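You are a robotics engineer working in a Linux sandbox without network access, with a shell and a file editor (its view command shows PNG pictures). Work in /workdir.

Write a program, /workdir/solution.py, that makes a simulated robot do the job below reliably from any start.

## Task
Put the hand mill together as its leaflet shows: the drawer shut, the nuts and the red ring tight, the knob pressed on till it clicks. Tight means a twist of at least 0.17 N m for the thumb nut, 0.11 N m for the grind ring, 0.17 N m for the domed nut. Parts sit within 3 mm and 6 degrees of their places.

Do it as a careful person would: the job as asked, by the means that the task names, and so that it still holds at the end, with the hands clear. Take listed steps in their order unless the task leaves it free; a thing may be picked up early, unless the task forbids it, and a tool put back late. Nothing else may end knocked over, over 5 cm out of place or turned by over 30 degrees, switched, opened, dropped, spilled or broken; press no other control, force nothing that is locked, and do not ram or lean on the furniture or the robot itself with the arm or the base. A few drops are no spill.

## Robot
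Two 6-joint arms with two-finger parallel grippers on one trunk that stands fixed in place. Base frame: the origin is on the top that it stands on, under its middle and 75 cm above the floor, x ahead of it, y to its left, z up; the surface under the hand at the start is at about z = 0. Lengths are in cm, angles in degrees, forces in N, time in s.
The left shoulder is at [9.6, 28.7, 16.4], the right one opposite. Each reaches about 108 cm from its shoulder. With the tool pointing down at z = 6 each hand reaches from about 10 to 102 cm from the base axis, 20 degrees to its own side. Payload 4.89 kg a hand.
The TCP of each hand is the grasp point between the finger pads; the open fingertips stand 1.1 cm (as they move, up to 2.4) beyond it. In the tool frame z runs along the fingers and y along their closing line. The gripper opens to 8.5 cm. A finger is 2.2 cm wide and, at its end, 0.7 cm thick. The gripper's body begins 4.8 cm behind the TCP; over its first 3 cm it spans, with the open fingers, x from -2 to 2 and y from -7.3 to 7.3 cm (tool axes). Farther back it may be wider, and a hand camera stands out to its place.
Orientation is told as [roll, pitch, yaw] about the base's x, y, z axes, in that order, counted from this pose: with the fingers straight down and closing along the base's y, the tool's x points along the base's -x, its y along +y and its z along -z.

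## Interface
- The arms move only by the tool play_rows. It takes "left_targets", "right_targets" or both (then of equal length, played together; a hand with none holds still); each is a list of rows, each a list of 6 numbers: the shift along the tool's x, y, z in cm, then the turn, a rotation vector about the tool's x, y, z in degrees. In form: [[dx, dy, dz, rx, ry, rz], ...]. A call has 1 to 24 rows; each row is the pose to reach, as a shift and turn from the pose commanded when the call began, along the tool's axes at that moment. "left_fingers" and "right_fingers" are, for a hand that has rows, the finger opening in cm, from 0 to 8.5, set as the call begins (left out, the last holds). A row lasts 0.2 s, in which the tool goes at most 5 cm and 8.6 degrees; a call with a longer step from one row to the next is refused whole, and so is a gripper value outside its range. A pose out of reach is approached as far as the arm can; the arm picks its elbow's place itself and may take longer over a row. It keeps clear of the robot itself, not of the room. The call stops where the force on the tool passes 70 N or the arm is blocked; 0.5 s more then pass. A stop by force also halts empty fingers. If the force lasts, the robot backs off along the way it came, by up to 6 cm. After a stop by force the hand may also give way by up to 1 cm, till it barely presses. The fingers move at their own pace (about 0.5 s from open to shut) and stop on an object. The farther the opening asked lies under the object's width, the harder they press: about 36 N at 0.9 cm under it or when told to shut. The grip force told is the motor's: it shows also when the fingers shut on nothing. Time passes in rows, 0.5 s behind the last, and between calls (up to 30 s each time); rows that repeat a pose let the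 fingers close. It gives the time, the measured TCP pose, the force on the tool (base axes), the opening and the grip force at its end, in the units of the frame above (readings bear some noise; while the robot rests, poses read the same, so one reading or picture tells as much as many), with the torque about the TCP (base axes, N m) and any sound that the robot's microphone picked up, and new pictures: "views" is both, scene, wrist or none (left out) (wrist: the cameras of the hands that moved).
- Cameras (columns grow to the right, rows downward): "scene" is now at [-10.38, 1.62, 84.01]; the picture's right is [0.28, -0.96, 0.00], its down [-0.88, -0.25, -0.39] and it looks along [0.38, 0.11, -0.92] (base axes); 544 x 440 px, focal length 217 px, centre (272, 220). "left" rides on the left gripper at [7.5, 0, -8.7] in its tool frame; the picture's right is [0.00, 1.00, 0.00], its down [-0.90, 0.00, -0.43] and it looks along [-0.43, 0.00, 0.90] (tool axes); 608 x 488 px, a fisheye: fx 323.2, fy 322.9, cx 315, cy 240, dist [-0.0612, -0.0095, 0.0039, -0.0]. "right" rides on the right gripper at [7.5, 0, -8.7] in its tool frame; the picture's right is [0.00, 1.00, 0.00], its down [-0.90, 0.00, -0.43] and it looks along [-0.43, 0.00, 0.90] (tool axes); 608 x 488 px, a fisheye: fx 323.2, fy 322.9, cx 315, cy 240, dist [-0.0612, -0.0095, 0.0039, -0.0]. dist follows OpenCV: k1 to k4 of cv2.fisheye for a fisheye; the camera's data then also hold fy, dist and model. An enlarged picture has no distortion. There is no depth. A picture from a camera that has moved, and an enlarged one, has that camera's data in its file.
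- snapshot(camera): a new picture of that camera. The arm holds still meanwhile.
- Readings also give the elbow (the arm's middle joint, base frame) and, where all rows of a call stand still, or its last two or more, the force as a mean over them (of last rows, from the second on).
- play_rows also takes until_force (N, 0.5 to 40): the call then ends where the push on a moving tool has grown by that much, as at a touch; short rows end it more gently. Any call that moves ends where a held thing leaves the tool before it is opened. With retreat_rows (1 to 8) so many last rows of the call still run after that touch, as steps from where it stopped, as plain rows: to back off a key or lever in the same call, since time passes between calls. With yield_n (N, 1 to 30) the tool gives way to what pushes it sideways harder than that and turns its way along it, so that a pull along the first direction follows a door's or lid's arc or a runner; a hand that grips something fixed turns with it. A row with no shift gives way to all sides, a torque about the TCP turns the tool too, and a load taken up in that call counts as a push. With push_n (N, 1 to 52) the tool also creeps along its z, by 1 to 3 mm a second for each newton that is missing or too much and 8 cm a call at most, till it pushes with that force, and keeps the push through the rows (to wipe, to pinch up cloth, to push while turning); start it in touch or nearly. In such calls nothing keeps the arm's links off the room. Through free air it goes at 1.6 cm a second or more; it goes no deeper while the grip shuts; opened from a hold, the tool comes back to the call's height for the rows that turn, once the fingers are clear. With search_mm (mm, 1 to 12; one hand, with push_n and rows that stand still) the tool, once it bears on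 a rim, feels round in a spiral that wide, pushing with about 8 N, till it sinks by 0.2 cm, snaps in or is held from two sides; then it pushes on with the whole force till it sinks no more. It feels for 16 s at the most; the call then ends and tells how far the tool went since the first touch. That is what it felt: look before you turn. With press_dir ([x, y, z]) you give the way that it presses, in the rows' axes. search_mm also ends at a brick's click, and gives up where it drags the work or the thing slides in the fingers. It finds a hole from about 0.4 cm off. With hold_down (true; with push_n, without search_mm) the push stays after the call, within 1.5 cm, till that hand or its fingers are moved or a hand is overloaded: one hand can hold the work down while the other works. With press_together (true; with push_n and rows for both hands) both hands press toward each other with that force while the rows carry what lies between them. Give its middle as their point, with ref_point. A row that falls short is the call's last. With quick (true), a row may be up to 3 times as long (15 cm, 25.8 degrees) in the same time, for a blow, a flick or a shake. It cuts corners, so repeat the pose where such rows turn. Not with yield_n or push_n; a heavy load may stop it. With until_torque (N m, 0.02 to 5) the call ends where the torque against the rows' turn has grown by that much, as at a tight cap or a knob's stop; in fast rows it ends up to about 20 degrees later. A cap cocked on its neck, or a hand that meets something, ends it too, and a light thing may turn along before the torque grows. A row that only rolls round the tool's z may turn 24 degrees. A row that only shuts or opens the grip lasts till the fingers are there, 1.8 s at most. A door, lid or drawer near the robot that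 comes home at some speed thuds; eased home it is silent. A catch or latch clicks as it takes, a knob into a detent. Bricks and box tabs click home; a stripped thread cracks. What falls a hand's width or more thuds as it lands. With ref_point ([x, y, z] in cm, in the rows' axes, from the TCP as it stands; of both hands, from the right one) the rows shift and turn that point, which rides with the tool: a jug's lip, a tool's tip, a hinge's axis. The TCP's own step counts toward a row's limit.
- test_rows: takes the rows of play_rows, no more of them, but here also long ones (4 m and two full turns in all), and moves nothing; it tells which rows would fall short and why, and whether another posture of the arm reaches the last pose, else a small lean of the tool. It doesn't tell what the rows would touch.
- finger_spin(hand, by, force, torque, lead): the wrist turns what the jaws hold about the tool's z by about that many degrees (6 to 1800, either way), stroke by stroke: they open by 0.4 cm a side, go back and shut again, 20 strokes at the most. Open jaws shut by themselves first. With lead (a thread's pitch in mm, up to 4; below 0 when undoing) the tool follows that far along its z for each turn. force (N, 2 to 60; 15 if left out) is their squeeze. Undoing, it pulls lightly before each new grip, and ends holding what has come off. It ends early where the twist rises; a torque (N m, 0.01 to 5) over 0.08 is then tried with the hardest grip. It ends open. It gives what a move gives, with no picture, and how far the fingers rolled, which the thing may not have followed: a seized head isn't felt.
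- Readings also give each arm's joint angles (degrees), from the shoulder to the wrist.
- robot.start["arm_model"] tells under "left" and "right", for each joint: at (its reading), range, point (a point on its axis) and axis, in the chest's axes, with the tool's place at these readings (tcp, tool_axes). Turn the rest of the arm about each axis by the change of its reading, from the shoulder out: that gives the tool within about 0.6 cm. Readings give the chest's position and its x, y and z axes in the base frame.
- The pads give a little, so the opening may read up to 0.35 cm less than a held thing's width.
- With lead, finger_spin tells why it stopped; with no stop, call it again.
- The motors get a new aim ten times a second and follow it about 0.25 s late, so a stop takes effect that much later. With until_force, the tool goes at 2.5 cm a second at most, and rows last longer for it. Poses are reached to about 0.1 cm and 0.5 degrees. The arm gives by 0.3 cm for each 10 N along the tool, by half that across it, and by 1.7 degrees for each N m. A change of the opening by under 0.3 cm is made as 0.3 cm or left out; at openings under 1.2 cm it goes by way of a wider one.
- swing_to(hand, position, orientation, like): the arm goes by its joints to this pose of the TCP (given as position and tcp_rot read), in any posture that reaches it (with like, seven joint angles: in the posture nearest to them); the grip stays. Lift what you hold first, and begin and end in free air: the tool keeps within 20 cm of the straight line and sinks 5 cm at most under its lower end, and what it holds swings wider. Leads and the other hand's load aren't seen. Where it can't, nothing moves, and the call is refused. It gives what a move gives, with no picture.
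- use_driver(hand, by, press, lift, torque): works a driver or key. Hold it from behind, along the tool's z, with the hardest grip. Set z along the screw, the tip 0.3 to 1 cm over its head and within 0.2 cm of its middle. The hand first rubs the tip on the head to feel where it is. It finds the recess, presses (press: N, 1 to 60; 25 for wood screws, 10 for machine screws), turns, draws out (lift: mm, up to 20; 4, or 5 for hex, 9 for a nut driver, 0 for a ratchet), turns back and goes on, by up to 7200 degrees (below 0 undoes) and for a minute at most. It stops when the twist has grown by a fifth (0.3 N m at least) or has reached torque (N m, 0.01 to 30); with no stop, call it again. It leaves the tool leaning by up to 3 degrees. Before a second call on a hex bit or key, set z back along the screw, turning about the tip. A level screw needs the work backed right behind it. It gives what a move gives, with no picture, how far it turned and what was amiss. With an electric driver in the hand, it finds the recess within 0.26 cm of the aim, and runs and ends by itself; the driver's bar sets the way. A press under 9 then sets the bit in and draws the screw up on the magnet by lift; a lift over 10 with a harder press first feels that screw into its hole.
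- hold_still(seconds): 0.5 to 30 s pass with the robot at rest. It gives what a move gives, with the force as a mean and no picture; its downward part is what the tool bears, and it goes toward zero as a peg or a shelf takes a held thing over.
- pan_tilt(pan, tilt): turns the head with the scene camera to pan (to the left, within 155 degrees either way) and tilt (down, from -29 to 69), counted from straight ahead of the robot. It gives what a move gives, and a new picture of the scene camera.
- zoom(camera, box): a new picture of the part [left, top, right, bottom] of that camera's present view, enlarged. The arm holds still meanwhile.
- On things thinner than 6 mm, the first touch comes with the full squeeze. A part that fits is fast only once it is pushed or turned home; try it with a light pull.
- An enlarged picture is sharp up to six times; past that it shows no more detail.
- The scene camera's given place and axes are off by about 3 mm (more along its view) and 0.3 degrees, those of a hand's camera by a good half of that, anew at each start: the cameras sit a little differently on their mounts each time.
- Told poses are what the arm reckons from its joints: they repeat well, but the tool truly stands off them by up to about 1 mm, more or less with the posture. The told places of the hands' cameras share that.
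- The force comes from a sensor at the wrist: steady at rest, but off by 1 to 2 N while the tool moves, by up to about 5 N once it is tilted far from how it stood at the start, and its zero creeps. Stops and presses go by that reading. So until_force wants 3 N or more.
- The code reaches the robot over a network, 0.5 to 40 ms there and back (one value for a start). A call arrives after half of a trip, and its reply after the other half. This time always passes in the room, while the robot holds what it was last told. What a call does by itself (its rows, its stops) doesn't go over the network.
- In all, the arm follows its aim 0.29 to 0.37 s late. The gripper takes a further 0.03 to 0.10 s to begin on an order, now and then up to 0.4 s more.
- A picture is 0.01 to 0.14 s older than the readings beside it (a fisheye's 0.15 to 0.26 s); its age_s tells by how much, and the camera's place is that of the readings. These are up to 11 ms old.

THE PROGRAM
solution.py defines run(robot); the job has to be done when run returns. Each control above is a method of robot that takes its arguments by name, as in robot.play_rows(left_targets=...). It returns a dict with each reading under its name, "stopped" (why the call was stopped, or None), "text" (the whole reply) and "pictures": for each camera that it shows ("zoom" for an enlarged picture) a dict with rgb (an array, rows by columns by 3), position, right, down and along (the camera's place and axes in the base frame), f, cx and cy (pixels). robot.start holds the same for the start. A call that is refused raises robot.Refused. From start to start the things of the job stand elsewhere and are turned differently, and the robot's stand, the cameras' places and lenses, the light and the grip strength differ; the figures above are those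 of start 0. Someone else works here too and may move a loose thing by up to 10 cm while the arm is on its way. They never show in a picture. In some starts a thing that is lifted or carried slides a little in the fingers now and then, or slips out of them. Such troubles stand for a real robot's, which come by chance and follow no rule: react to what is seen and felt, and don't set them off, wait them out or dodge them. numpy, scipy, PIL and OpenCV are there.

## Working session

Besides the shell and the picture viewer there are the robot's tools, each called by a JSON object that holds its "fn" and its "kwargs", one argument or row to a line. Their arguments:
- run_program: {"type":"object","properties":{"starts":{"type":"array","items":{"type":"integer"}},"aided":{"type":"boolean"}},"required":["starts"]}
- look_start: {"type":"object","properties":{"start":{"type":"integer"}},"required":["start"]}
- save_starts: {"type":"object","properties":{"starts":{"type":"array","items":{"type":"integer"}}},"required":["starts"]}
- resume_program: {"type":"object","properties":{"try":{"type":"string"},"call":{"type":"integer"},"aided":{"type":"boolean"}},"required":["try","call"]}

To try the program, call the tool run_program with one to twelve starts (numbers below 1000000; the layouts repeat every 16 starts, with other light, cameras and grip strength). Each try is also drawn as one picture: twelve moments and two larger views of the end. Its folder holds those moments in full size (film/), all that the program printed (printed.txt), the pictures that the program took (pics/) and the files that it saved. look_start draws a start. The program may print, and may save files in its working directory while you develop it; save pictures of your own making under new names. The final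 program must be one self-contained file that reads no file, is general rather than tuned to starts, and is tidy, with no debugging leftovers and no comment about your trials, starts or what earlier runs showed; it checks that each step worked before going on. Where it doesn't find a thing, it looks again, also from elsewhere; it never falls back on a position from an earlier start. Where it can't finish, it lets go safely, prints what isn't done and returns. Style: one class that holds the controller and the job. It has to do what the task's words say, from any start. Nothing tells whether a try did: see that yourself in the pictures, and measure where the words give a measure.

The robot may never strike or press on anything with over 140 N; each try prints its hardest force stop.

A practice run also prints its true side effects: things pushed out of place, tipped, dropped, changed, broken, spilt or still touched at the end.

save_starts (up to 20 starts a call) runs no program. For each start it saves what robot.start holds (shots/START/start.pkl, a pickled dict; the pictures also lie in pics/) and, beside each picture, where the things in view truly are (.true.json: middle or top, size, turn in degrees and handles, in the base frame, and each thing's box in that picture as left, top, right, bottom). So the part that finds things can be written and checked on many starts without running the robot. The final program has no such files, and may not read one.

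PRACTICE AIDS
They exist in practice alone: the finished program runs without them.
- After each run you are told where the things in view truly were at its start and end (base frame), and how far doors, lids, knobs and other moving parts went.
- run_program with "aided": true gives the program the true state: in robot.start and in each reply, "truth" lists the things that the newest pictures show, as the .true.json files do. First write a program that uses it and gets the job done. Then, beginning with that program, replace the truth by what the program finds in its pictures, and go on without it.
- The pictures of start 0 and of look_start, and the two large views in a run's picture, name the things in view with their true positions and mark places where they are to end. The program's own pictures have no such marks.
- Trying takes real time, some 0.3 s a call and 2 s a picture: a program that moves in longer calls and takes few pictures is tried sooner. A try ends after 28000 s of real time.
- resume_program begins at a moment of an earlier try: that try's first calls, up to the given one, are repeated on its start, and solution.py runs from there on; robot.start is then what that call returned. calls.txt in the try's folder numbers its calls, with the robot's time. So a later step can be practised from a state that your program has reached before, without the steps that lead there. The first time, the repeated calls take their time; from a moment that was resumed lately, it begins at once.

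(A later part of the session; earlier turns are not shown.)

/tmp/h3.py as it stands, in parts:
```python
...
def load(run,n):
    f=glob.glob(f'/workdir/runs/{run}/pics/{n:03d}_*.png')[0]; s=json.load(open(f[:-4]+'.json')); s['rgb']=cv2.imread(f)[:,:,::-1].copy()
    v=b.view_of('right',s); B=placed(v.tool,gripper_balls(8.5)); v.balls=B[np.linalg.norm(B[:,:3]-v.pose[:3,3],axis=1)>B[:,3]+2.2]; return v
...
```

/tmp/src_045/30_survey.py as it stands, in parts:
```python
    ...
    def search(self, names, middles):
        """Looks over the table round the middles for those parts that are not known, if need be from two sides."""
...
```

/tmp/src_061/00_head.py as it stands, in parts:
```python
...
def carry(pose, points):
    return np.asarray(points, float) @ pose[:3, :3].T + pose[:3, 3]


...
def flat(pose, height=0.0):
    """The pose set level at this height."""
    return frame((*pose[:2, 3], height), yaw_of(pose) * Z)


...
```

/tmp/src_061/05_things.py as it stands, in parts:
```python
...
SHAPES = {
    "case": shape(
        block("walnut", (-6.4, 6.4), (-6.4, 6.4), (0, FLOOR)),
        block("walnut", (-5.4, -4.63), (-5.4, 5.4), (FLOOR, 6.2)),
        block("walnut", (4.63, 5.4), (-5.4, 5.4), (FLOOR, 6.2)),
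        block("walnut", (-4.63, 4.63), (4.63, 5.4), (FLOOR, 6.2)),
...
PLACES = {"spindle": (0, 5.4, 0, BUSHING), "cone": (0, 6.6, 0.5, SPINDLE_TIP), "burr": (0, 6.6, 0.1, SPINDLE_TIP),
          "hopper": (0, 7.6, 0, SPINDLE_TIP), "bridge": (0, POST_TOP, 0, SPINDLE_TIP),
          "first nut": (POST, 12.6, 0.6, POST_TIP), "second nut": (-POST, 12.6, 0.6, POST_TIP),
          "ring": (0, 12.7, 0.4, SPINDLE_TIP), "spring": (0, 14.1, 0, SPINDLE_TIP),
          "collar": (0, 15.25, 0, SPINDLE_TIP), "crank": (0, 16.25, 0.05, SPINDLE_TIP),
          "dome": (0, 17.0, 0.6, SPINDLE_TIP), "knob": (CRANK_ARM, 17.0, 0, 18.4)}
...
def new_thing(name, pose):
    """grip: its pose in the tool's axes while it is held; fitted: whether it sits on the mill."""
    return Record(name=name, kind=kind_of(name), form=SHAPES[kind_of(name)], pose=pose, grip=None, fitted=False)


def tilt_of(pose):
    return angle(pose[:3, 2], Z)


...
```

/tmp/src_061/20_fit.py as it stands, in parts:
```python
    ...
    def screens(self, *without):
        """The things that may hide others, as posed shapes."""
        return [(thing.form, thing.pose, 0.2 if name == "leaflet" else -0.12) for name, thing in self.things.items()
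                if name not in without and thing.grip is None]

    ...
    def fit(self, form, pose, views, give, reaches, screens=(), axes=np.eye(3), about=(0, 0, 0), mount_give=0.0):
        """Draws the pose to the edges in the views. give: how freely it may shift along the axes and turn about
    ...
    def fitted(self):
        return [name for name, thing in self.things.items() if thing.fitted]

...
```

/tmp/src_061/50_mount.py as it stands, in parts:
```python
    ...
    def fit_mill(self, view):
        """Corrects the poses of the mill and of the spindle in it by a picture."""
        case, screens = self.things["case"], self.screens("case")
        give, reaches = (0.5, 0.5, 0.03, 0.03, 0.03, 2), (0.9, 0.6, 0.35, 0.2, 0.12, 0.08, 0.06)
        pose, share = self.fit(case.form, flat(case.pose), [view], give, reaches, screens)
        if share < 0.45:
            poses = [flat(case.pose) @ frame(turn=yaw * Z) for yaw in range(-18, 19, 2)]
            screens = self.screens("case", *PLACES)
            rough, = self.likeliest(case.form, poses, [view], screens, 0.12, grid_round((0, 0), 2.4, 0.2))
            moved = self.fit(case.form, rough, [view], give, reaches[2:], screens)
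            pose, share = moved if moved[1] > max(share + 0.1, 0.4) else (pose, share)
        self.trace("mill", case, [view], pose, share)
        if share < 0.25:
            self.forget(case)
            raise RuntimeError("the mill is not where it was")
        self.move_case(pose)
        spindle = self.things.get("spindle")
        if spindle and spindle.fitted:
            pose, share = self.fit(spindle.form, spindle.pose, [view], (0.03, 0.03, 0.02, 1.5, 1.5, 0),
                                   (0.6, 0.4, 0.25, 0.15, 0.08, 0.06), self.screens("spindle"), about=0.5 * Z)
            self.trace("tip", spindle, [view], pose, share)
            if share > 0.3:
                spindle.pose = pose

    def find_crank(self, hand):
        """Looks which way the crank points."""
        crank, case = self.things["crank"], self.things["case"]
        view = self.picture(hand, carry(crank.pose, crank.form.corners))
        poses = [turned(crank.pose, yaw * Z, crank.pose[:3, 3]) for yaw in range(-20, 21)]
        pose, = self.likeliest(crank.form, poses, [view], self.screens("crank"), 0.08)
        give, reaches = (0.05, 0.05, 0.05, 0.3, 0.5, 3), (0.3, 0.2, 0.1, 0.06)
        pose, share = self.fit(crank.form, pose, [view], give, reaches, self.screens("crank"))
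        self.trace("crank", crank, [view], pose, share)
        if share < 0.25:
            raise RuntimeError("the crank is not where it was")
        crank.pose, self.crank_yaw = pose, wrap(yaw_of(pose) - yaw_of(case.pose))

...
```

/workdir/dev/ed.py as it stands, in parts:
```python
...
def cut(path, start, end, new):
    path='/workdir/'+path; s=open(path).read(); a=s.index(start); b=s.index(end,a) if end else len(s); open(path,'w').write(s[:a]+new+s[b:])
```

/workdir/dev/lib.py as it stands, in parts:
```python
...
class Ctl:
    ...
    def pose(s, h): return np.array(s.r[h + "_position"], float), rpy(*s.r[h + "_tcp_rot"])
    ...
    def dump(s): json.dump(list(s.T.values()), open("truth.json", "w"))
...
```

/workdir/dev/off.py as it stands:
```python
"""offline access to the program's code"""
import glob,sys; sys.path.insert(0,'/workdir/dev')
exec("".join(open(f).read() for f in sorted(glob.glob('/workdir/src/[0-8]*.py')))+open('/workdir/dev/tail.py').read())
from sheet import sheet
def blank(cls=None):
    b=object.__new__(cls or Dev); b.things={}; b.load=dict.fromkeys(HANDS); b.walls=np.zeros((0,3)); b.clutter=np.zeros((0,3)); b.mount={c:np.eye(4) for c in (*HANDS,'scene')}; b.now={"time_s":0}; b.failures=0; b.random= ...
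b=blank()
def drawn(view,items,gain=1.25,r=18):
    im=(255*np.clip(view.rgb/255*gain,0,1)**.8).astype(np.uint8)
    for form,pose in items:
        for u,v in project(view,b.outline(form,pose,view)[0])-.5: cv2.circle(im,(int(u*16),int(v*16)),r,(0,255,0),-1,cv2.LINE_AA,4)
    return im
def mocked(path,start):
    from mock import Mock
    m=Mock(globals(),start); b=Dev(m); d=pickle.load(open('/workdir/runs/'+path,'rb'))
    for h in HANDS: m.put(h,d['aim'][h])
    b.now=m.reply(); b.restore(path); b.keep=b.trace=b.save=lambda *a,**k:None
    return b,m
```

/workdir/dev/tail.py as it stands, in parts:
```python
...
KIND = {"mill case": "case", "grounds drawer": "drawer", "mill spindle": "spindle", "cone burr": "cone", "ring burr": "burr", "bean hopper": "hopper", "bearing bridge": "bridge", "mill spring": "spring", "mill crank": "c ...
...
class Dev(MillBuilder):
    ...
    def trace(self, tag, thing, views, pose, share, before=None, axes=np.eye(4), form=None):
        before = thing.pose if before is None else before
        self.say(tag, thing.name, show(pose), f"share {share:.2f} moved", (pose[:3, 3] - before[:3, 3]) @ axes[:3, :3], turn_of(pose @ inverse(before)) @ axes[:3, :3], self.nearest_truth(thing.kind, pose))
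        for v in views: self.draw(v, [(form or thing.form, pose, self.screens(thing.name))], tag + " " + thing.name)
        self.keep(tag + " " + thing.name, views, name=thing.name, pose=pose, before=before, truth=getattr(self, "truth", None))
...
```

```bash
cd /workdir; cat src/55_screw.py; cat dev/tail.py | head -150
```

```text
    # ---------------------------------------------------------------- threads
    def roll(self, hand, degrees, step, fingers=None, wait=0, **options):
        """Turns the tool about its own axis, clockwise from above, after the fingers have had so many rows."""
        start, count = self.aim[hand], int(abs(degrees) / step) + 1
        turns = [start @ frame(turn=degrees * (k + 1) / count * Z) for k in range(count)]
        return self.play(hand, [start] * wait + turns, fingers, **options)

    def twist(self, hand):
        return self.now[hand + "_ft_torque"][2]

    def sweep(self, hand, name, other):
        """The widest stroke that the hand can make on a threaded part, with the other arm's balls where they are:
        the yaw at which it begins and its span; or None."""
        kind, yaws = kind_of(name), np.arange(0, 360, 10)
        place = carry(self.things["case"].pose, (PLACES[name][0], 0, PLACES[name][1] + 0.5 + fingertip(BANDS[kind][1])))
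        obstacles, free = self.obstacles([name, "crank"]), True
        for up in (2.5, 0):
            joints = joints_for(hand, [hand_pose(place + up * Z, yaw) for yaw in yaws])
            free &= self.room(hand, joints, BANDS[kind][1] + 0.8, obstacles, None, other) > 0.25
        for half in range(8, 2, -1):
            fits = np.all([np.roll(free, k) for k in range(-half, half + 1)], 0)
            if fits.any():
                return yaws[fits][np.abs(joints[fits, 5]).argmin()] + 10 * half, 20 * half
        return None

    def screw(self, hand, thing, start, span):
        """Runs a part that rests on its thread down to its seat, stroke by stroke, and tightens it."""
        (pitch, tight), (_, seat, above, _) = THREADS[thing.kind], PLACES[thing.name]
        width, height, turned_by = BANDS[thing.kind][1], thing.pose[2, 3], 0
        expected = max(height - seat, 0) / pitch * 360
        first = hand_pose(thing.pose[:3, 3] + (0.5 + fingertip(width)) * Z, start)
        self.travel(hand, shifted(first, 2.5 * Z), width + 0.8)
        self.glide(hand, first, 0.8)
        while turned_by < expected + 900:
            top = self.aim[hand]
            stopped = self.roll(hand, span, 9 if turned_by + span > expected - 200 else 23, 0, 3, until_torque=0.08)
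            if self.opening(hand) < width - 0.4:
                self.forget(thing)
                raise RuntimeError(f"the {thing.name} has left its thread")
            done = turn_of(inverse(top) @ self.aim[hand])[2]
            turned_by += done
            self.brief(hand, f"stroke {turned_by:.0f}")
            self.roll(hand, -done, 23, width + 0.8, 3 if stopped else 2)
            thing.pose[2, 3] = max(height - turned_by / 360 * pitch, seat)
            if stopped and (felt := self.tighten(hand, width, span, tight)):
                self.say("tight", thing.name, turned_by / 360, felt)
                if turned_by < expected - 540:
                    self.undo(hand, thing, span, turned_by + 360)
                    raise RuntimeError(f"the {thing.name} has jammed on its thread")
                thing.pose[2, 3] = seat
                self.back_out(hand)
                return
            if height - thing.pose[2, 3] - (first[2, 3] - self.aim[hand][2, 3]) > 0.1:
                self.glide(hand, shifted(first, (thing.pose[2, 3] - height) * Z))
        thing.fitted, thing.pose[2, 3] = False, seat + above
        raise RuntimeError(f"the {thing.name} does not take its thread")

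    def tighten(self, hand, width, span, tight):
        """Turns on in small steps till the twist is well over what counts as tight, then opens and turns back.
        Returns the greatest twist felt if that was enough."""
        top, zero, felt = self.aim[hand], self.twist(hand), [0.0]
        self.set_fingers(hand, 0)
        while 4 * len(felt) < min(span, 64) and max(felt) < tight + 0.07 and (len(felt) < 7 or max(felt) > 0.05):
            self.roll(hand, 4, 5)
            felt.append(self.twist(hand) - zero)
        self.say("felt", np.array(felt), zero)
        self.roll(hand, -turn_of(inverse(top) @ self.aim[hand])[2], 23, width + 0.8, 4)
        return max(felt) if max(felt) > tight + 0.025 else None

    def undo(self, hand, thing, span, degrees):
        """Unscrews a part, which then lies loose on its thread."""
        for _ in range(int(degrees / span) + 1):
            self.roll(hand, span, 23, BANDS[thing.kind][1] + 0.8, 2)
            self.roll(hand, -span, 12, 0, 3)
        thing.fitted, thing.pose[2, 3] = False, sum(PLACES[thing.name][1:3])

    def start_thread(self, name, hands):
        """Sets the part on its thread unless it is there, and has one of these hands see where it sits."""
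        case, (x, seat, above, entry) = self.things["case"], PLACES[name]
        if not self.located(name).fitted:
            hand = self.bring(name, hands)
            self.leave(hand, seat + above)
            if hand in hands:
                return hand
        hand, thing = hands[0], self.things[name]
        self.park(OTHER[hand])
        start, span = self.sweep(hand, name, self.body(OTHER[hand]))
        tip = carry(case.pose, (x, 0, entry))
        self.find_mill(hand, hand_pose(tip + 5 * Z, start - span / 2), tip)
        thing.pose = case.pose @ frame((x, 0, thing.pose[2, 3]))
        return hand

    def screwing_hands(self, name):
        return [hand for hand in HANDS if self.sweep(hand, name, self.parked[OTHER[hand]].balls)]

    def fasten(self, name):
        """Puts a thumb nut or the ring on and screws it tight."""
        hands = self.screwing_hands(name)
        if not hands:
            raise RuntimeError(f"there is no room to turn the {name}")
        hand = self.start_thread(name, hands)
        self.screw(hand, self.things[name], *self.sweep(hand, name, self.parked[OTHER[hand]].balls))

    # ---------------------------------------------------------------- the crank, its nut and its knob
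    def cages(self, crank_yaw):
        """The ways for one hand to keep the crank from turning, its fingers on both sides of the crank's end,
        while the other turns the domed nut; the roomiest first."""
        case, obstacles, ways = self.things["case"].pose, self.obstacles(["crank", "dome"]), []
        yaw = yaw_of(case) + crank_yaw
        end = carry(case, PLACES["crank"][1] * Z) + 7.6 * heading(yaw)
        for hand, lean in itertools.product(HANDS, (-60, 60, -45, -75, 75, 90, -90)):
            pose = hand_pose(end, yaw + 180 * (lean < 0), lean) @ frame((1.0 - fingertip(2.6)) * Z)
            joints = joints_for(OTHER[hand], [pose, pose @ frame(-5 * Z)])
            if self.room(OTHER[hand], joints, 2.6, obstacles).min() > 0.8 and strain(joints).max() < 1.2:
                arm = np.vstack([placed(pose, gripper_balls(2.6)), arm_at(OTHER[hand], joints[0])[1]])
                if stroke := self.sweep(hand, "dome", arm):
                    cost = strain(joints[0]) + (160 - stroke[1]) / 60 + abs(abs(lean) - 60) / 60 + self.whim()
                    ways.append(Record(hand=hand, pose=pose, stroke=stroke, cost=cost))
        return sorted(ways, key=lambda way: way.cost)

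    def choose_crank_yaw(self):
        """Picks a direction for the crank in which it can be held; over a corner of the case if possible,
        so that the push on the knob does not tip the mill. Returns whether there is one."""
        options = [(way.cost + abs(yaw) / 180 + 1.5 * (yaw % 90 == 0), yaw)
                   for yaw in range(-135, 181, 45) for way in self.cages(yaw)[:1]]
        self.crank_yaw = min(options, default=(0, 0))[1]
        return bool(options)

    def square_spindle(self):
        """Turns the spindle's square to suit the crank, by shutting the fingers on it. Where they meet
        its corners, they try from another side."""
        case = self.things["case"]
        for hand in sorted(HANDS, key=self.is_parked):
            place = carry(case.pose, (PLACES["spindle"][1] + 11.05 + fingertip(0.7)) * Z)
            poses = np.array([hand_pose(place, yaw_of(case.pose) + self.crank_yaw + yaw) for yaw in range(0, 360, 90)])
            pose, _ = self.station(hand, poses, 0.7, 2.0, self.obstacles(["collar"]), self.obstacles(PLACES), np.inf)
            if pose is not None:
                self.park(OTHER[hand])
                pose = inverse(case.pose) @ pose
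                self.find_mill(hand, shifted(case.pose @ pose, 5 * Z), carry(case.pose, SPINDLE_TIP * Z))
                self.travel(hand, shifted(case.pose @ pose, 3 * Z), 2.0)
                self.glide(hand, case.pose @ pose, 1.0)
                for turn in (0, 30, -30, 45):
                    self.roll(hand, turn, 15)
                    self.roll(hand, -turn, 8, 0.45, 5)
                    flats = 0.62 < self.opening(hand) < 0.78
                    self.brief(hand, "square")
                    self.set_fingers(hand, 2.0)
                    if flats:
                        self.back_out(hand)
                        return
        raise RuntimeError("the spindle's square cannot be set")

    def fit_crank(self):
        if not self.located("crank").fitted:
            self.choose_crank_yaw()
            self.say("crank yaw", self.crank_yaw)
            self.square_spindle()
            self.put_on("crank")

    def fasten_dome(self):
        """Screws the domed nut tight while the other hand keeps the crank from turning."""
        ways = self.cages(self.crank_yaw)
        if not ways:
            raise RuntimeError("there is no room to hold the crank")
        hand = self.start_thread("dome", [ways[0].hand])
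        holder, dome = OTHER[hand], self.things["dome"]
        self.find_crank(hand)
        self.park(hand)
        for way in self.cages(self.crank_yaw):
            if way.hand == hand and self.travel(holder, way.pose @ frame(-5 * Z), 2.6, needed=False):
                if self.glide(holder, way.pose, 1.0, until_force=8):
                    raise RuntimeError("the fingers met the crank")
                self.screw(hand, dome, *way.stroke)
                self.park(hand)
                self.back_out(holder)
                self.park(holder)
                return
        raise RuntimeError("the other hand does not get to the crank")

    def press_knob(self):
        """Sets the knob on the crank's pin and presses till it clicks."""
        hand = self.bring("knob")
        self.heard, zero = "", self.force(hand)[2]
        for _ in range(25):
            self.nudge(hand, -0.12 * Z)
            self.brief(hand, "press")
            if self.heard or self.force(hand)[2] - zero > 32:
                break
        if not any(sound in self.heard for sound in ("snap", "click")):
            raise RuntimeError("the knob does not click")
        knob = self.load[hand]
        self.nudge(hand, (PLACES["knob"][1] - 0.5 - (self.tool(hand) @ knob.grip)[2, 3]) * Z, 0.2)
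        self.leave(hand, PLACES["knob"][1])

    def turn_crank(self):
        """Turns the crank by its knob to lie along the bridge, as the leaflet draws it."""
        case, crank, knob = (self.things[name] for name in ("case", "crank", "knob"))
        width, obstacles = BANDS["knob"][1] + 0.35, self.obstacles(["crank", "knob"])

        def arc(side):
            yaws = np.linspace(self.crank_yaw, -np.sign(self.crank_yaw) * 1.3, int(abs(self.crank_yaw) / 6) + 2)
            places = carry(case.pose, CRANK_ARM * heading(yaws) + (18.2 + fingertip(width)) * Z)
            return [hand_pose(place, yaw_of(case.pose) + yaw + side) for place, yaw in zip(places, yaws)]
        for hand, side in itertools.product(sorted(HANDS, key=self.is_parked), (0, 180)):
            joints = joints_for(hand, arc(side))
            room = self.room(hand, joints, width, obstacles, None, self.parked[OTHER[hand]].balls)
            if room.min() > 0.5 and np.ptp(joints[:, 5]) < 200:
                self.park(OTHER[hand])
                self.travel(hand, shifted(arc(side)[0], 3.5 * Z), width + 1.2)
                self.glide(hand, arc(side)[0], 0.8, until_force=8)
                self.set_fingers(hand, width)
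                self.play(hand, [*arc(side), arc(side)[-1]])
                self.set_fingers(hand, width + 1.2)
                self.nudge(hand, 5 * Z, 1.5)
                for thing in (crank, knob):
                    thing.pose = turned(thing.pose, -self.crank_yaw * Z, case.pose[:3, 3])
                self.crank_yaw, self.way_out[hand] = 0, None
                return



# ======================= development only
import sys, os, pickle, json, time, traceback
sys.path.insert(0, "/workdir/dev")
np.set_printoptions(suppress=True, linewidth=200, precision=2)
KIND = {"mill case": "case", "grounds drawer": "drawer", "mill spindle": "spindle", "cone burr": "cone", "ring burr": "burr", "bean hopper": "hopper", "bearing bridge": "bridge", "mill spring": "spring", "mill crank": "crank", "thumb nut": "nut", "grind ring": "ring", "domed nut": "dome", "crank knob": "knob", "spring collar": "collar", "mill parts board": "board"}
def truth_pose(t):
    k = KIND[t["name"]]; yaw = t["yaw"]
    p = frame(turn=yaw * Z); p[:3, 3] = np.array(t["centre"]) - p[:3, :3] @ SHAPES[k].middle
    p[2, 3] = t["foot_top_z"][0]
    return p
def show(pose):
    return f"[{pose[0,3]:.2f} {pose[1,3]:.2f} {pose[2,3]:.2f} y{yaw_of(pose):.1f} t{angle(pose[:3,2],Z):.1f}]"
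class Dev(MillBuilder):
    count = 0; shots = 0; t0 = time.time()
    def call(self, control, **a):
        r = MillBuilder.call(self, control, **a); self.count += 1
        if "truth" in r and r.get("pictures"): self.truth = r["truth"]
        if r["stopped"] and "as was asked" not in r["stopped"]: print("  STOP", self.count, control, r["stopped"][:200])
        for l in r["text"].splitlines():
            if l.startswith("heard") or "out of reach" in l or "short" in l: print("  NOTE", self.count, l[:200])
        return r
    def say(self, *a): print(f"#{self.count} {self.now['time_s']:.0f}s/{time.time()-self.t0:.0f}", *a, flush=True)
    def brief(self, h, tag=""):
        r = self.now
        extra = [l for l in r["text"].split("\n") if not l.startswith(("left_", "right_", "chest", "head", "time_s")) and "joints allow" not in l]
        self.say(tag, r[h + "_position"], r[h + "_tcp_rot"], "F", r[h + "_ft_force"], "T", r[h + "_ft_torque"], "o", r[h + "_opening"], r[h + "_grasp_force"], *extra)
    def draw(self, view, items, tag):
        im = (255 * np.clip(view.rgb / 255 * 1.2, 0, 1) ** .8).astype(np.uint8)
        for form, pose, screens in items:
            P, _ = self.outline(form, pose, view, screens)
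            for u, v in project(view, P) - .5: cv2.circle(im, (int(u * 16), int(v * 16)), 18, (0, 255, 0), -1, cv2.LINE_AA, 4)
        self.shots += 1; os.makedirs("dbg", exist_ok=True)
        cv2.imwrite(f"dbg/{self.shots:03d}_{self.count}_{tag.replace(' ', '_')}.jpg", im[:, :, ::-1])
    def trace(self, tag, thing, views, pose, share, before=None, axes=np.eye(4), form=None):
        before = thing.pose if before is None else before
        self.say(tag, thing.name, show(pose), f"share {share:.2f} moved", (pose[:3, 3] - before[:3, 3]) @ axes[:3, :3], turn_of(pose @ inverse(before)) @ axes[:3, :3], self.nearest_truth(thing.kind, pose))
        for v in views: self.draw(v, [(form or thing.form, pose, self.screens(thing.name))], tag + " " + thing.name)
        self.keep(tag + " " + thing.name, views, name=thing.name, pose=pose, before=before, truth=getattr(self, "truth", None))
    def tell(self, *names, camera="scene"):
        self.call("snapshot", camera=camera)
        for t in self.truth:
            if KIND.get(t["name"]) in names: print("     truth", KIND[t["name"]], t["centre"], t["yaw"], t["tilt"], t["foot_top_z"])
    def seed(self, start):
        T = json.load(open(f"/workdir/dev/truth/{start % 16}.json")); walls = []
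        for t in T:
            k = KIND.get(t["name"])
            if k:
                n = k if k != "nut" else "second nut" if "first nut" in self.things else "first nut"
                self.things[n] = new_thing(n, truth_pose(t))
            if t["name"] == "hand mill leaflet": self.things["leaflet"] = new_thing("leaflet", resting("leaflet", tilts_of("leaflet")[0], t["yaw"] + 90, (t["centre"][0] - 2.0, t["centre"][1], 0)))
        self.fence()
    def keep(self, tag, views, **more):
        self.shots += 1; os.makedirs("dbg", exist_ok=True)
        if KEEP: pickle.dump(dict(tag=tag, views=[Record(**{**vars(v), "layers": {}}) for v in views], things={n: t.pose for n, t in self.things.items() if t.grip is None}, **more), open(f"dbg/{self.shots:03d}_{tag.replace(' ', '_')}.pkl", "wb"))
    def nearest_truth(self, kind, pose):
        c = carry(pose, SHAPES[kind].middle); T = [t for t in getattr(self, "truth", []) if KIND.get(t["name"]) == kind]
        if not T: return ""
        t = min(T, key=lambda t: np.linalg.norm(t["centre"] - c)); return f"| true err {np.array(t['centre']) - c} yaw {t['yaw']:.0f} tilt {t['tilt']}"
    def judge(self, name, views, guess, f):
        self.say("judge", name, len(views), views[0].camera[0], show(f.pose), f"score {f.score:.2f} lead {f.lead:.2f} colour {f.colour:.2f}", self.nearest_truth(kind_of(name), f.pose))
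        for v in views[-2 if len(views) == 2 else -1:]: self.draw(v, [(SHAPES[kind_of(name)], f.pose, self.screens(name))], "judge " + name)
        self.keep("judge " + name, views, name=name, guess=guess, found=f, truth=getattr(self, "truth", None))
    first = 0; last = 99
    def skip(self, number, what):
        if not self.first <= number <= self.last: return True
        self.save(str(number)); self.say("STEP", number, what)
    def save(self, tag):
        state = {k: v for k, v in self.__dict__.items() if k not in ("robot", "now", "truth", "first", "last", "t0")}; state["lens"] = {k: Record(**{**vars(v), "layers": {}}) for k, v in self.lens.items()}
        pickle.dump(state, open(f"state_{tag}.pkl", "wb"))
    def restore(self, path):
        self.__dict__.update(pickle.load(open("/workdir/runs/" + path, "rb")))
        if "rest" in self.__dict__: self.parked = {h: drawn_back(h, p) for h, p in self.__dict__.pop("rest").items()}
        self.__dict__.setdefault("empty", {}); self.__dict__.setdefault("clutter", np.zeros((0, 3))); self.__dict__.setdefault("stops", {h: [] for h in HANDS})
        for t in self.things.values(): t.form = SHAPES[t.kind]
        for h in HANDS: self.aim[h] = between(self.tool(h), self.aim[h], 1.0) if gap(self.tool(h), self.aim[h])[0] < .15 else self.tool(h)
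def revive(robot, path, cls=None):
    if "pictures" not in robot.start or len(robot.start["pictures"]) < 3: robot.start["pictures"] = {}
    if "left_position" not in robot.start: robot.start.update(robot.hold_still(seconds=0.5)); robot.start["pictures"] = {}
    b = (cls or Dev)(robot); b.restore(path); return b
def which(robot):
    T = [t for t in robot.start["truth"] if t["name"] in KIND]
    for s in range(16):
        U = json.load(open(f"/workdir/dev/truth/{s}.json"))
        if all(any(u["name"] == t["name"] and np.abs(np.subtract(u["centre"], t["centre"])).max() < .35 for u in U) for t in T): return s
KEEP = True
class Stress(Dev):
    """opens the fingers on purpose in the first travel, to exercise the recovery"""
    doom = None; rate = 0.33; dropped = None
    def take(self, thing, plan):
        if self.dropped is None:
            self.dropped = set(); self.dice = np.random.default_rng(int(abs(self.lens["scene"].f[0]) * 1000))
        Dev.take(self, thing, plan)
        if thing.name != "case" and thing.name not in self.dropped and self.dice.random() < self.rate:
            self.dropped.add(thing.name); self.doom = self.dice.integers(2, 20)
    def play(self, hand, poses, fingers=None, **options):
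        if self.doom and self.load[hand] and len(poses) > 5:
            k, self.doom = min(self.doom, len(poses) - 3), None
            Dev.play(self, hand, poses[:k], fingers)
            self.say("DROP", self.load[hand].name, k, len(poses), show(self.tool(hand) @ self.load[hand].grip))
            Dev.play(self, hand, poses[k:k + 3], self.opening(hand) + 0.9)
            self.set_fingers(hand, 0)
            return "dropped on purpose"
        return Dev.play(self, hand, poses, fingers, **options)
def logged(b):
    out, sys.stdout = sys.stdout, open("log.txt", "w")
    try: b.build()
    except Exception: traceback.print_exc(file=sys.stdout)
    b.say("END"); sys.stdout.close(); sys.stdout = out
    print("".join(l[:110].rstrip() + "\n" for l in open("log.txt") if l.startswith(("trying", "Stopped", "The hand", "Traceback")) or "Error" in l)[-900:])
```

```bash
cd /workdir; grep -n "STEP 1[2-5]\|tip\|lowered\|felt \[\|trying\|in hand\|felt " runs/063_start2008/log.txt | sed -n '/STEP 12/,$p' | cut -c1-230 | head -50; ls runs | tail -30 | tr '\n' ' '
```

```text
242:#590 1300s/1261 STEP 12 screw the ring tight
245:#597 1311s/1268 in hand ring [45.50 24.20 6.46 y12.0 t0.1] share 0.71 moved [ 0.05 -0.    0.01] [-0.    0.06  0.  ] | true err [0.1  0.   0.04] yaw -2 tilt 0
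247:#599 1313s/1270 tip spindle [31.43 12.67 5.34 y129.0 t3.0] share 0.29 moved [-0. -0. -0.] [-0.42  0.45 -0.  ] | true err [0.26 0.21 0.07] yaw -46 tilt 0
248:#600 1313s/1271 in hand ring [40.33 11.93 20.18 y-5.2 t0.2] share 0.72 moved [-0.   -0.    0.01] [-0.    0.04 -0.  ] | true err [0.07 0.07 0.02] yaw -20 tilt 0
249:#604 1320s/1277 lowered ring 4.08 [30.96, 12.34, 19.84] [0.0, -0.2, -6.2] F [1.8, 0.0, 1.1] T [-0.01, 0.24, 0.01] o 3.37 42.5
250:#606 1322s/1279 lowered ring 4.03 [31.02, 12.34, 19.79] [0.0, -0.2, -6.2] F [1.3, 1.0, 1.5] T [-0.15, 0.21, 0.0] o 3.37 42.6
251:#608 1324s/1282 lowered ring 4.04 [30.97, 12.29, 19.8] [0.0, -0.2, -6.2] F [1.4, 0.5, 0.6] T [-0.08, 0.19, 0.0] o 3.37 43.0
252:#609 1327s/1286 felt [31.1, 12.31, 19.83] [0.0, -0.4, -6.2] F [1.4, -0.5, 8.2] T [0.12, 0.17, 0.0] o 3.37 43.0
253:#611 1329s/1288 lowered ring 4.04 [30.96, 12.32, 19.8] [0.0, -0.5, -6.2] F [1.2, 0.4, 1.5] T [-0.06, 0.17, -0.01] o 3.37 43.1
254:#613 1332s/1291 lowered ring 4.04 [30.97, 12.39, 19.8] [0.0, -0.5, -6.2] F [1.3, -0.2, 1.4] T [0.04, 0.17, 0.01] o 3.37 42.9
255:#615 1334s/1294 lowered ring 4.04 [31.01, 12.37, 19.8] [0.0, -0.5, -6.2] F [1.4, 0.3, 1.4] T [-0.04, 0.2, 0.01] o 3.37 42.4
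257:#616 1342s/1305 felt [31.39, 12.73, 15.78] [0.4, -0.1, -6.2] F [1.5, -0.3, 2.1] T [0.0, 0.15, 0.01] o 3.37 42.3 the left tool went since the first touch: [0.39, 0.4, -4.01] stopped in row 2 (left hand): it sank and bears again
258:#618 1344s/1308 lowered ring 0.02 [31.39, 12.73, 15.78] [0.4, -0.1, -6.2] F [1.4, -0.2, 1.1] T [0.0, 0.17, 0.02] o 3.37 43.0
267:#643 1404s/1358 felt [0.   0.14 0.16 0.19] 0.01
269:#645 1407s/1360 STEP 13 put the spring on
272:#652 1418s/1365 in hand spring [17.61 -4.48 6.48 y17.8 t0.2] share 0.74 moved [0.04 0.   0.01] [ 0.   -0.01  0.  ] | true err [-0.01 -0.01  0.07] yaw -145 tilt 0
274:#654 1423s/1369 tip spindle [31.33 12.64 5.34 y128.0 t3.2] share 0.18 moved [-0. -0. -0.] [-0.21  0.36  0.  ] | true err [0.38 0.25 0.07] yaw -45 tilt 0
275:#655 1423s/1370 in hand spring [38.35 18.32 20.17 y38.9 t0.2] share 0.63 moved [ 0.01 -0.   -0.  ] [ 0.   -0.01  0.  ] | true err [ 0.05 -0.02  0.08] yaw -124 tilt 0
276:#659 1429s/1374 lowered spring 4.13 [30.76, 12.29, 21.05] [0.2, 0.0, 38.0] F [0.5, 0.5, 1.6] T [-0.07, 0.06, 0.02] o 1.49 43.1
277:#661 1431s/1376 lowered spring 4.13 [30.71, 12.25, 21.05] [0.2, 0.0, 38.0] F [1.6, -0.1, 1.8] T [0.02, 0.22, 0.0] o 1.49 42.3
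278:#663 1433s/1378 lowered spring 4.11 [30.76, 12.24, 21.03] [0.0, -0.1, 38.0] F [1.1, 0.2, 1.5] T [-0.03, 0.15, 0.0] o 1.49 43.0
279:#664 1436s/1381 felt [30.74, 12.24, 21.02] [-0.2, -0.3, 38.1] F [0.9, 0.0, 8.7] T [0.02, 0.08, 0.0] o 1.49 43.1
280:#666 1438s/1384 lowered spring 4.00 [30.63, 12.2, 20.92] [0.0, -0.1, 38.1] F [1.1, -0.1, 0.9] T [0.01, 0.15, -0.01] o 1.49 42.5
281:#668 1441s/1386 lowered spring 3.91 [30.67, 12.18, 20.83] [0.0, -0.1, 38.1] F [1.1, 0.1, 1.6] T [0.0, 0.15, 0.01] o 1.49 42.9
282:#670 1443s/1388 lowered spring 3.92 [30.64, 12.26, 20.84] [0.0, -0.1, 38.1] F [0.5, 0.8, 1.4] T [-0.11, 0.07, -0.01] o 1.49 42.6
284:#671 1454s/1400 felt [31.28, 12.67, 16.99] [-0.1, 0.4, 38.1] F [0.7, 0.7, 2.0] T [-0.04, 0.14, 0.0] o 1.49 43.3 the left tool went since the first touch: [0.59, 0.45, -3.82] stopped in row 2 (left hand): it sank and bears agai
285:#673 1456s/1403 lowered spring 0.05 [31.34, 12.66, 16.96] [-0.2, 0.4, 38.1] F [1.2, 0.1, 1.4] T [0.0, 0.18, 0.01] o 1.49 42.6
287:#679 1463s/1407 tip spindle [31.39 12.64 5.39 y128.0 t4.6] share 0.61 moved [0.   0.01 0.  ] [ 0.71 -0.68 -0.  ] | true err [0.43 0.35 0.03] yaw -44 tilt 0
289:#679 1463s/1407 STEP 14 put the collar on
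292:#687 1479s/1415 in hand collar [47.78 -1.78 6.52 y25.3 t0.1] share 0.71 moved [0.09 0.   0.  ] [-0.   -0.04  0.  ] | true err [-0.08 -0.02  0.07] yaw 102 tilt 0
294:#689 1481s/1417 tip spindle [31.37 12.70 5.38 y127.9 t4.0] share 0.24 moved [-0. -0. -0.] [-0.65  0.3   0.  ] | true err [0.42 0.22 0.03] yaw -44 tilt 0
295:#690 1481s/1418 in hand collar [36.67 19.92 20.12 y53.1 t0.4] share 0.73 moved [ 0.01 -0.    0.01] [-0.  0. -0.] | true err [ 0.03 -0.02  0.07] yaw 129 tilt 0
296:#694 1488s/1422 lowered collar 2.88 [30.71, 12.31, 20.82] [-0.2, 0.1, 52.6] F [-0.5, -0.2, 0.0] T [-0.01, -0.1, 0.02] o 2.15 42.8
297:#696 1490s/1424 lowered collar 2.89 [30.6, 12.32, 20.83] [-0.2, 0.1, 52.6] F [-1.2, -0.7, -0.3] T [0.07, -0.18, 0.0] o 2.15 42.9
298:#698 1492s/1426 lowered collar 2.89 [30.65, 12.31, 20.83] [-0.2, 0.1, 52.6] F [-0.8, -0.7, -0.1] T [0.13, -0.11, -0.01] o 2.15 42.4
299:#699 1495s/1430 felt [30.77, 12.32, 20.8] [-0.2, -0.2, 52.6] F [-1.0, -0.3, 8.1] T [0.06, -0.2, 0.01] o 2.15 43.0
300:#701 1497s/1432 lowered collar 2.82 [30.58, 12.25, 20.76] [0.1, 0.0, 53.1] F [-0.6, -0.5, -0.2] T [0.07, -0.11, 0.01] o 2.15 43.3
301:#703 1500s/1434 lowered collar 2.82 [30.62, 12.29, 20.76] [0.1, 0.0, 53.1] F [-0.3, -0.4, 0.6] T [0.06, -0.07, 0.03] o 2.15 42.6
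302:#705 1502s/1437 lowered collar 2.82 [30.62, 12.29, 20.76] [0.1, 0.0, 53.1] F [-1.0, -0.3, -1.0] T [0.02, -0.18, 0.03] o 2.15 42.8
303:#706 1519s/1456 felt [30.71, 12.43, 20.71] [0.1, 0.0, 53.1] F [-3.7, -0.2, 5.9] T [0.0, -0.08, 0.01] o 2.15 43.2 the right tool went since the first touch: [0.14, 0.18, -0.04]
304:#708 1521s/1458 lowered collar 2.79 [30.75, 12.37, 20.73] [0.2, -0.1, 52.4] F [-1.5, 0.2, -1.0] T [-0.03, -0.22, 0.02] o 2.15 42.7
305:#710 1523s/1460 lowered collar 2.80 [30.76, 12.42, 20.74] [0.2, -0.1, 52.4] F [-0.5, -0.4, -0.8] T [0.03, -0.08, 0.02] o 2.15 43.2
306:#712 1525s/1462 lowered collar 2.80 [30.77, 12.42, 20.74] [0.2, -0.1, 52.4] F [-0.1, -0.4, 0.5] T [0.06, -0.06, 0.01] o 2.15 43.1
308:#715 1529s/1465 tip spindle [31.40 12.71 5.34 y128.0 t3.6] share 0.26 moved [-0.   -0.01 -0.  ] [-0.85  0.64  0.  ] | true err [0.26 0.09 0.07] yaw -40 tilt 0
309:#716 1529s/1466 in hand collar [36.77 19.91 20.16 y52.9 t0.3] share 0.54 moved [-0.05  0.   -0.01] [ 0.   -0.03  0.  ] | true err [-0.07 -0.11  0.03] yaw 130 tilt 7
310:#720 1535s/1469 lowered collar 2.84 [30.67, 12.21, 20.73] [-0.2, 0.2, 52.9] F [-0.6, 0.2, 0.1] T [-0.02, -0.1, 0.04] o 2.15 42.8
311:#722 1537s/1471 lowered collar 2.83 [30.61, 12.21, 20.72] [-0.2, 0.3, 52.9] F [-0.7, -0.5, -0.4] T [0.07, -0.1, 0.05] o 2.15 43.0
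312:#724 1539s/1474 lowered collar 2.83 [30.68, 12.18, 20.72] [-0.3, 0.1, 52.9] F [-0.8, -0.1, -1.2] T [0.03, -0.11, 0.02] o 2.15 43.1
313:#725 1542s/1477 felt [30.7, 12.23, 20.7] [-0.3, -0.3, 52.9] F [-1.1, 0.0, 7.2] T [-0.01, -0.2, 0.01] o 2.15 42.8
314:#727 1545s/1478 lowered collar 2.75 [30.57, 12.15, 20.64] [0.0, 0.0, 52.9] F [-0.9, -0.1, -2.0] T [-0.01, -0.14, 0.02] o 2.15 42.9
059_start148 059_start149 059_start150 059_start151 060_start147 061_start2004 061_start2005 061_start2006 061_start2007 061_start2008 061_start2009 061_start2010 061_start2011 061_start2012 061_start2013 061_start2014 061_start2015 062_start2008 063_start161 063_start162 063_start165 063_start168 063_start169 063_start170 063_start171 063_start172 063_start173 063_start2008 063_start2012 063_start2013 
```

```bash
cd /workdir; ls runs/*/dbg/*tip_spindle.pkl | wc -l; ls -d runs/*/dbg | wc -l; cat > /tmp/tip.py <<'EOF'
exec(open('/workdir/dev/off.py').read())
from multiprocessing import Pool
def one(f):
    d=pickle.load(open(f,'rb'))
    if not d['truth']: return None
    T={KIND.get(t['name']):t for t in d['truth']}
    if 'spindle' not in T or 'case' not in T: return None
    b=blank(); b.things={n:new_thing(n,p) for n,p in d['things'].items()}
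    case=b.things['case'].pose
    guided='bridge' in b.things and np.linalg.norm(b.things['bridge'].pose[:2,3]-case[:2,3])<.5 and b.things['bridge'].pose[2,3]>11
    base=np.array(T['case']['centre'][:2]); tip=base+(np.array(T['spindle']['centre'][:2])-base)*2
    up=flat(case,5.4); v=d['views']; form=SHAPES['spindle']; R=(0.6, 0.4, 0.25, 0.15, 0.08, 0.06)
    out=[guided]
    def err(p): return np.linalg.norm(carry(p,12.8*Z)[:2]-tip)
    out+= [err(up), err(d['pose']), tilt_of(d['pose'])]
    for r in (R,R[2:]):
        p,s=b.fit(form,up,v,(0.03, 0.03, 0.02, 1.5, 1.5, 0),r,b.screens('spindle'),about=.5*Z); out+=[err(p),tilt_of(p),s]
    return f,out
fs=sorted(glob.glob('runs/0[56]*/dbg/*tip_spindle.pkl'))[-900:]
with Pool(8) as p: R=[r for r in p.map(one,fs,8) if r]
pickle.dump(R,open('/tmp/tip.pkl','wb'))
A=np.array([r[1] for r in R],float); q=(50,90,97,99,100)
for g in (0,1):
    a=A[A[:,0]==g]; print('guided',g,len(a))
    print(' upright',np.percentile(a[:,1],q)); print(' old',np.percentile(a[:,2],q))
    for k in (4,7):
        for lim in (0.7,1,3):
            e=np.where((a[:,k+2]>.3)&(a[:,k+1]<lim),a[:,k],a[:,1]); print(' new',k,lim,np.percentile(e,q), (a[:,k+2]>.3).mean())
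EOF
nproc; OMP_NUM_THREADS=1 timeout 500 python /tmp/tip.py 2>&1 | tail -30
```

```text
1468
117
2
guided 0 338
 upright [0.09 0.19 0.24 0.37 7.38]
 old [0.08 0.18 0.21 0.25 7.25]
 new 4 0.7 [0.08 0.18 0.22 0.33 7.29] 0.985207100591716
 new 4 1 [0.08 0.18 0.22 0.33 7.29] 0.985207100591716
 new 4 3 [0.08 0.18 0.21 0.25 7.29] 0.985207100591716
 new 7 0.7 [0.08 0.18 0.22 0.3  7.3 ] 0.9881656804733728
 new 7 1 [0.08 0.18 0.22 0.3  7.3 ] 0.9881656804733728
 new 7 3 [0.08 0.18 0.22 0.3  7.3 ] 0.9881656804733728
guided 1 562
 upright [0.11 0.23 5.76 5.83 5.93]
 old [0.11 0.37 5.55 5.81 6.21]
 new 4 0.7 [0.11 0.23 5.76 5.83 5.93] 0.8398576512455516
 new 4 1 [0.11 0.23 5.76 5.84 5.94] 0.8398576512455516
 new 4 3 [0.11 0.23 5.76 5.84 5.94] 0.8398576512455516
 new 7 0.7 [0.11 0.2  5.76 5.83 5.93] 0.8362989323843416
 new 7 1 [0.11 0.2  5.76 5.83 5.93] 0.8362989323843416
 new 7 3 [0.11 0.2  5.76 5.83 5.93] 0.8362989323843416
```

```bash
cd /workdir; cat > /tmp/p2.py <<'EOF'
import sys; sys.path.insert(0,'/workdir/dev')
from ed import *
cut('src/50_mount.py','''        spindle = self.things.get("spindle")
        if spindle and spindle.fitted:''','''    def find_crank''','''        if "spindle" in self.fitted():
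            self.fit_spindle(view)

    def fit_spindle(self, view):
        """Sees how the spindle leans in its bushing. Once the bridge guides it, it can hardly lean."""
        spindle, guided = self.things["spindle"], "bridge" in self.fitted()
        upright = flat(self.things["case"].pose, PLACES["spindle"][1])
        give, reaches = (0.03, 0.03, 0.02, 1.5, 1.5, 0), (0.6, 0.4, 0.25, 0.15, 0.08, 0.06)[2 * guided:]
        pose, share = self.fit(spindle.form, upright, [view], give, reaches, self.screens("spindle"), about=0.5 * Z)
        self.trace("tip", spindle, [view], pose, share)
        if share > 0.3 and tilt_of(pose) < (0.8 if guided else 3):
            spindle.pose = pose
        elif guided:
            spindle.pose = upright

''')
EOF
python /tmp/p2.py; grep -n "def fitted" -A3 src/*.py; cat > /tmp/off_stats.py <<'EOF'
import re,glob,numpy as np
# final tool xy at last 'lowered' vs the first 'lowered' of the same try
rows=[]
for f in sorted(glob.glob('/workdir/runs/0[56]*/log.txt')):
    seq=[]
    for l in open(f):
        m=re.search(r'lowered (.+?) (-?\d+\.\d+) \[(.*?)\]',l)
        if m: seq.append((m[1],float(m[2]),np.array(eval(m[3]))))
        elif ' felt [' in l and 'F [' in l: pass
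        elif seq and not l.startswith('  '):
            if len(seq)>1 and seq[-1][1]<.28 and seq[-1][2][2]>9: rows.append((np.linalg.norm((seq[-1][2]-seq[0][2])[:2]),seq[-1][0],f.split('/')[-2],len(seq),seq[-1][1]))
            seq=[]
rows.sort(reverse=True); print(len(rows))
for r in rows[:25]: print('%.2f'%r[0],*r[1:])
EOF
python /tmp/off_stats.py; sed -n 314,345p runs/063_start2008/log.txt | cut -c1-220
```

```text
src/20_fit.py:240:    def fitted(self):
src/20_fit.py-241-        return [name for name, thing in self.things.items() if thing.fitted]
src/20_fit.py-242-
src/20_fit.py-243-    def move_case(self, pose):
142
0.69 spring 063_start2008 7 0.05
0.58 ring 063_start2008 7 0.02
0.58 collar 063_start2008 8 0.19
0.42 crank 052_start114 7 -0.86
0.32 cone 059_start150 7 -0.19
0.25 dome 052_start114 7 -0.04
0.24 crank 052_start114 2 -0.06
0.23 bridge 059_start137 7 -0.03
0.22 spring 059_start147 6 -0.08
0.19 bridge 063_start2008 5 0.08
0.17 ring 053_start128 4 -0.06
0.16 knob 059_start144 2 -0.38
0.15 ring 059_start150 3 -0.02
0.13 bridge 059_start136 4 0.06
0.13 bridge 059_start146 5 0.08
0.13 hopper 053_start130 4 0.04
0.13 ring 059_start144 3 -0.04
0.12 first nut 053_start131 2 0.04
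0.11 collar 059_start146 2 -0.07
0.11 second nut 059_start144 2 -0.01
0.11 burr 059_start148 6 0.22
0.11 bridge 052_start120 7 0.11
0.10 first nut 059_start137 2 -0.01
0.10 ring 059_start136 2 0.08
0.10 collar 053_start130 3 -0.01
#727 1545s/1478 lowered collar 2.75 [30.57, 12.15, 20.64] [0.0, 0.0, 52.9] F [-0.9, -0.1, -2.0] T [-0.01, -0.14, 0.02] o 2.15 42.9
#729 1547s/1480 lowered collar 2.69 [30.58, 12.18, 20.58] [0.0, 0.0, 52.9] F [-1.0, -0.1, -1.6] T [0.03, -0.18, 0.05] o 2.15 42.7
#731 1549s/1482 lowered collar 2.69 [30.63, 12.13, 20.58] [0.0, 0.0, 52.9] F [-0.4, -0.4, -1.3] T [0.07, -0.1, 0.03] o 2.15 42.8
#732 1566s/1505 felt [30.79, 12.04, 20.41] [0.1, -0.1, 53.1] F [-3.2, 0.8, 6.1] T [0.04, -0.14, 0.03] o 2.15 42.4 the right tool went since the first touch: [0.09, -0.16, -0.15]
#734 1568s/1507 lowered collar 2.48 [30.77, 12.01, 20.37] [-0.4, 0.1, 52.7] F [-0.6, 0.2, -0.8] T [-0.04, -0.09, 0.01] o 2.15 42.8
#736 1571s/1509 lowered collar 2.48 [30.79, 11.95, 20.37] [-0.3, 0.1, 52.7] F [-1.0, 0.2, -0.3] T [-0.01, -0.14, 0.02] o 2.15 43.1
#738 1573s/1511 lowered collar 2.49 [30.75, 11.98, 20.38] [-0.3, 0.1, 52.7] F [-1.1, -0.2, -1.2] T [0.03, -0.18, 0.03] o 2.15 42.9
#741 1576s/1514 mill case [31.39 12.72 -0.02 y97.9 t0.0] share 0.91 moved [0.02 0.03 0.03] [-0.   -0.    0.02] | true err [ 0.01 -0.02  0.06] yaw 98 tilt 0
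#741 1576s/1514 tip spindle [31.42 12.74 5.37 y128.0 t4.0] share 0.27 moved [-0.   -0.01 -0.  ] [-0.67  0.31  0.  ] | true err [0.27 0.18 0.05] yaw -38 tilt 0
#742 1576s/1515 in hand collar [36.81 19.99 20.18 y52.6 t0.2] share 0.39 moved [-0.1  0.   0. ] [ 0. -0.  0.] | true err [-0.11 -0.19  0.11] yaw 131 tilt 28
#746 1583s/1519 lowered collar 2.51 [30.67, 12.25, 20.43] [0.0, 0.2, 52.7] F [-0.3, -0.2, -0.3] T [0.01, -0.08, 0.02] o 2.15 42.6
#748 1585s/1521 lowered collar 2.51 [30.69, 12.3, 20.43] [0.0, 0.2, 52.7] F [-1.3, -0.2, 0.7] T [0.0, -0.2, 0.03] o 2.15 42.3
#750 1588s/1524 lowered collar 2.51 [30.66, 12.27, 20.43] [0.0, 0.0, 52.7] F [-0.9, 0.1, 0.4] T [-0.02, -0.15, 0.0] o 2.15 42.7
#751 1591s/1528 felt [30.72, 12.25, 20.35] [0.3, 0.0, 53.2] F [-0.3, -0.3, 6.2] T [0.03, -0.07, 0.03] o 2.15 42.7
#753 1593s/1530 lowered collar 2.46 [30.65, 12.23, 20.38] [0.3, 0.2, 53.2] F [-0.4, 0.2, 1.3] T [-0.04, -0.09, 0.01] o 2.15 42.4
#755 1595s/1533 lowered collar 2.47 [30.67, 12.25, 20.39] [0.3, 0.2, 53.2] F [-0.5, 0.0, 0.9] T [-0.02, -0.08, 0.01] o 2.15 43.1
#757 1597s/1535 lowered collar 2.46 [30.6, 12.17, 20.38] [0.3, 0.2, 53.2] F [-1.3, -0.7, -0.5] T [0.1, -0.19, 0.02] o 2.15 42.7
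  STOP 758 play_rows stopped in row 2 (right hand): it sank and bears again, or is held from two sides; the commanded pose is now the measured one
#758 1604s/1544 felt [30.32, 11.8, 18.12] [0.2, -0.2, 52.6] F [-0.9, -0.9, -0.3] T [0.08, -0.09, 0.0] o 2.15 43.1 the right tool went since the first touch: [-0.29, -0.4, -2.13] stopped in row 2 (right hand): it sank and
#760 1606s/1547 lowered collar 0.21 [30.32, 11.8, 18.13] [0.2, -0.3, 52.6] F [-1.1, -0.8, 0.3] T [0.08, -0.15, 0.02] o 2.15 42.3
#762 1608s/1549 lowered collar 0.19 [30.31, 11.8, 18.11] [0.2, -0.2, 52.7] F [-1.2, -0.8, -0.4] T [0.05, -0.13, 0.0] o 2.15 42.4
#768 1614s/1553 mill case [31.39 12.76 -0.01 y97.9 t0.0] share 0.75 moved [0.01 0.04 0.01] [ 0. -0.  0.] | true err [ 0.01 -0.06  0.05] yaw 98 tilt 0
#768 1614s/1553 tip spindle [31.42 12.78 5.38 y128.0 t4.2] share 0.57 moved [-0.01  0.   -0.  ] [0.37 0.88 0.  ] | true err [0.21 0.25 0.04] yaw -38 tilt 0
#768 1614s/1553 sits collar [31.34 12.76 15.14 y97.9 t0.1] share 0.41 moved [-0.05  0.01 -0.1 ] [-0.09  0.06  0.  ] | true err [-1.64 -0.16 -6.25] yaw 155 tilt 139
#773 1625s/1558 mill case [31.33 12.60 0.00 y97.9 t0.0] share 0.86 moved [-0.07 -0.16  0.01] [-0.01  0.   -0.03] | true err [0.07 0.1  0.04] yaw 98 tilt 0
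#773 1625s/1558 tip spindle [31.35 12.61 5.39 y127.9 t3.5] share 0.29 moved [-0.   -0.01 -0.  ] [-0.72  0.25 -0.  ] | true err [0.24 0.34 0.02] yaw -38 tilt 0
#773 1625s/1558 sits collar [31.27 12.85 15.15 y97.9 t0.1] share 0.32 moved [-0.06  0.25 -0.1 ] [-0.07  0.04  0.  ] | true err [-1.57 -0.25 -6.26] yaw 155 tilt 139
#776 1628s/1561 mill case [31.35 12.63 -0.05 y97.9 t0.0] share 0.42 moved [ 0.02  0.03 -0.05] [ 0.   -0.   -0.02] | true err [0.05 0.07 0.09] yaw 98 tilt 0
#776 1628s/1561 tip spindle [31.38 12.65 5.34 y127.9 t5.3] share 0.07 moved [ 0.01  0.   -0.  ] [ 0.14 -1.34 -0.  ] | true err [0.39 0.4  0.09] yaw -38 tilt 0
#776 1628s/1561 sits collar [31.17 12.87 15.10 y97.9 t0.2] share 0.31 moved [-0.18  0.24 -0.1 ] [-0.16 -0.15 -0.  ] | true err [-1.47 -0.27 -6.21] yaw 155 tilt 139
trying again: the collar has not stayed in its place
#783 1636s/1565 mill case [31.37 12.64 -0.02 y97.9 t0.0] share 0.89 moved [0.03 0.02 0.04] [-0.    0.01  0.08] | true err [0.03 0.06 0.06] yaw 98 tilt 0
```

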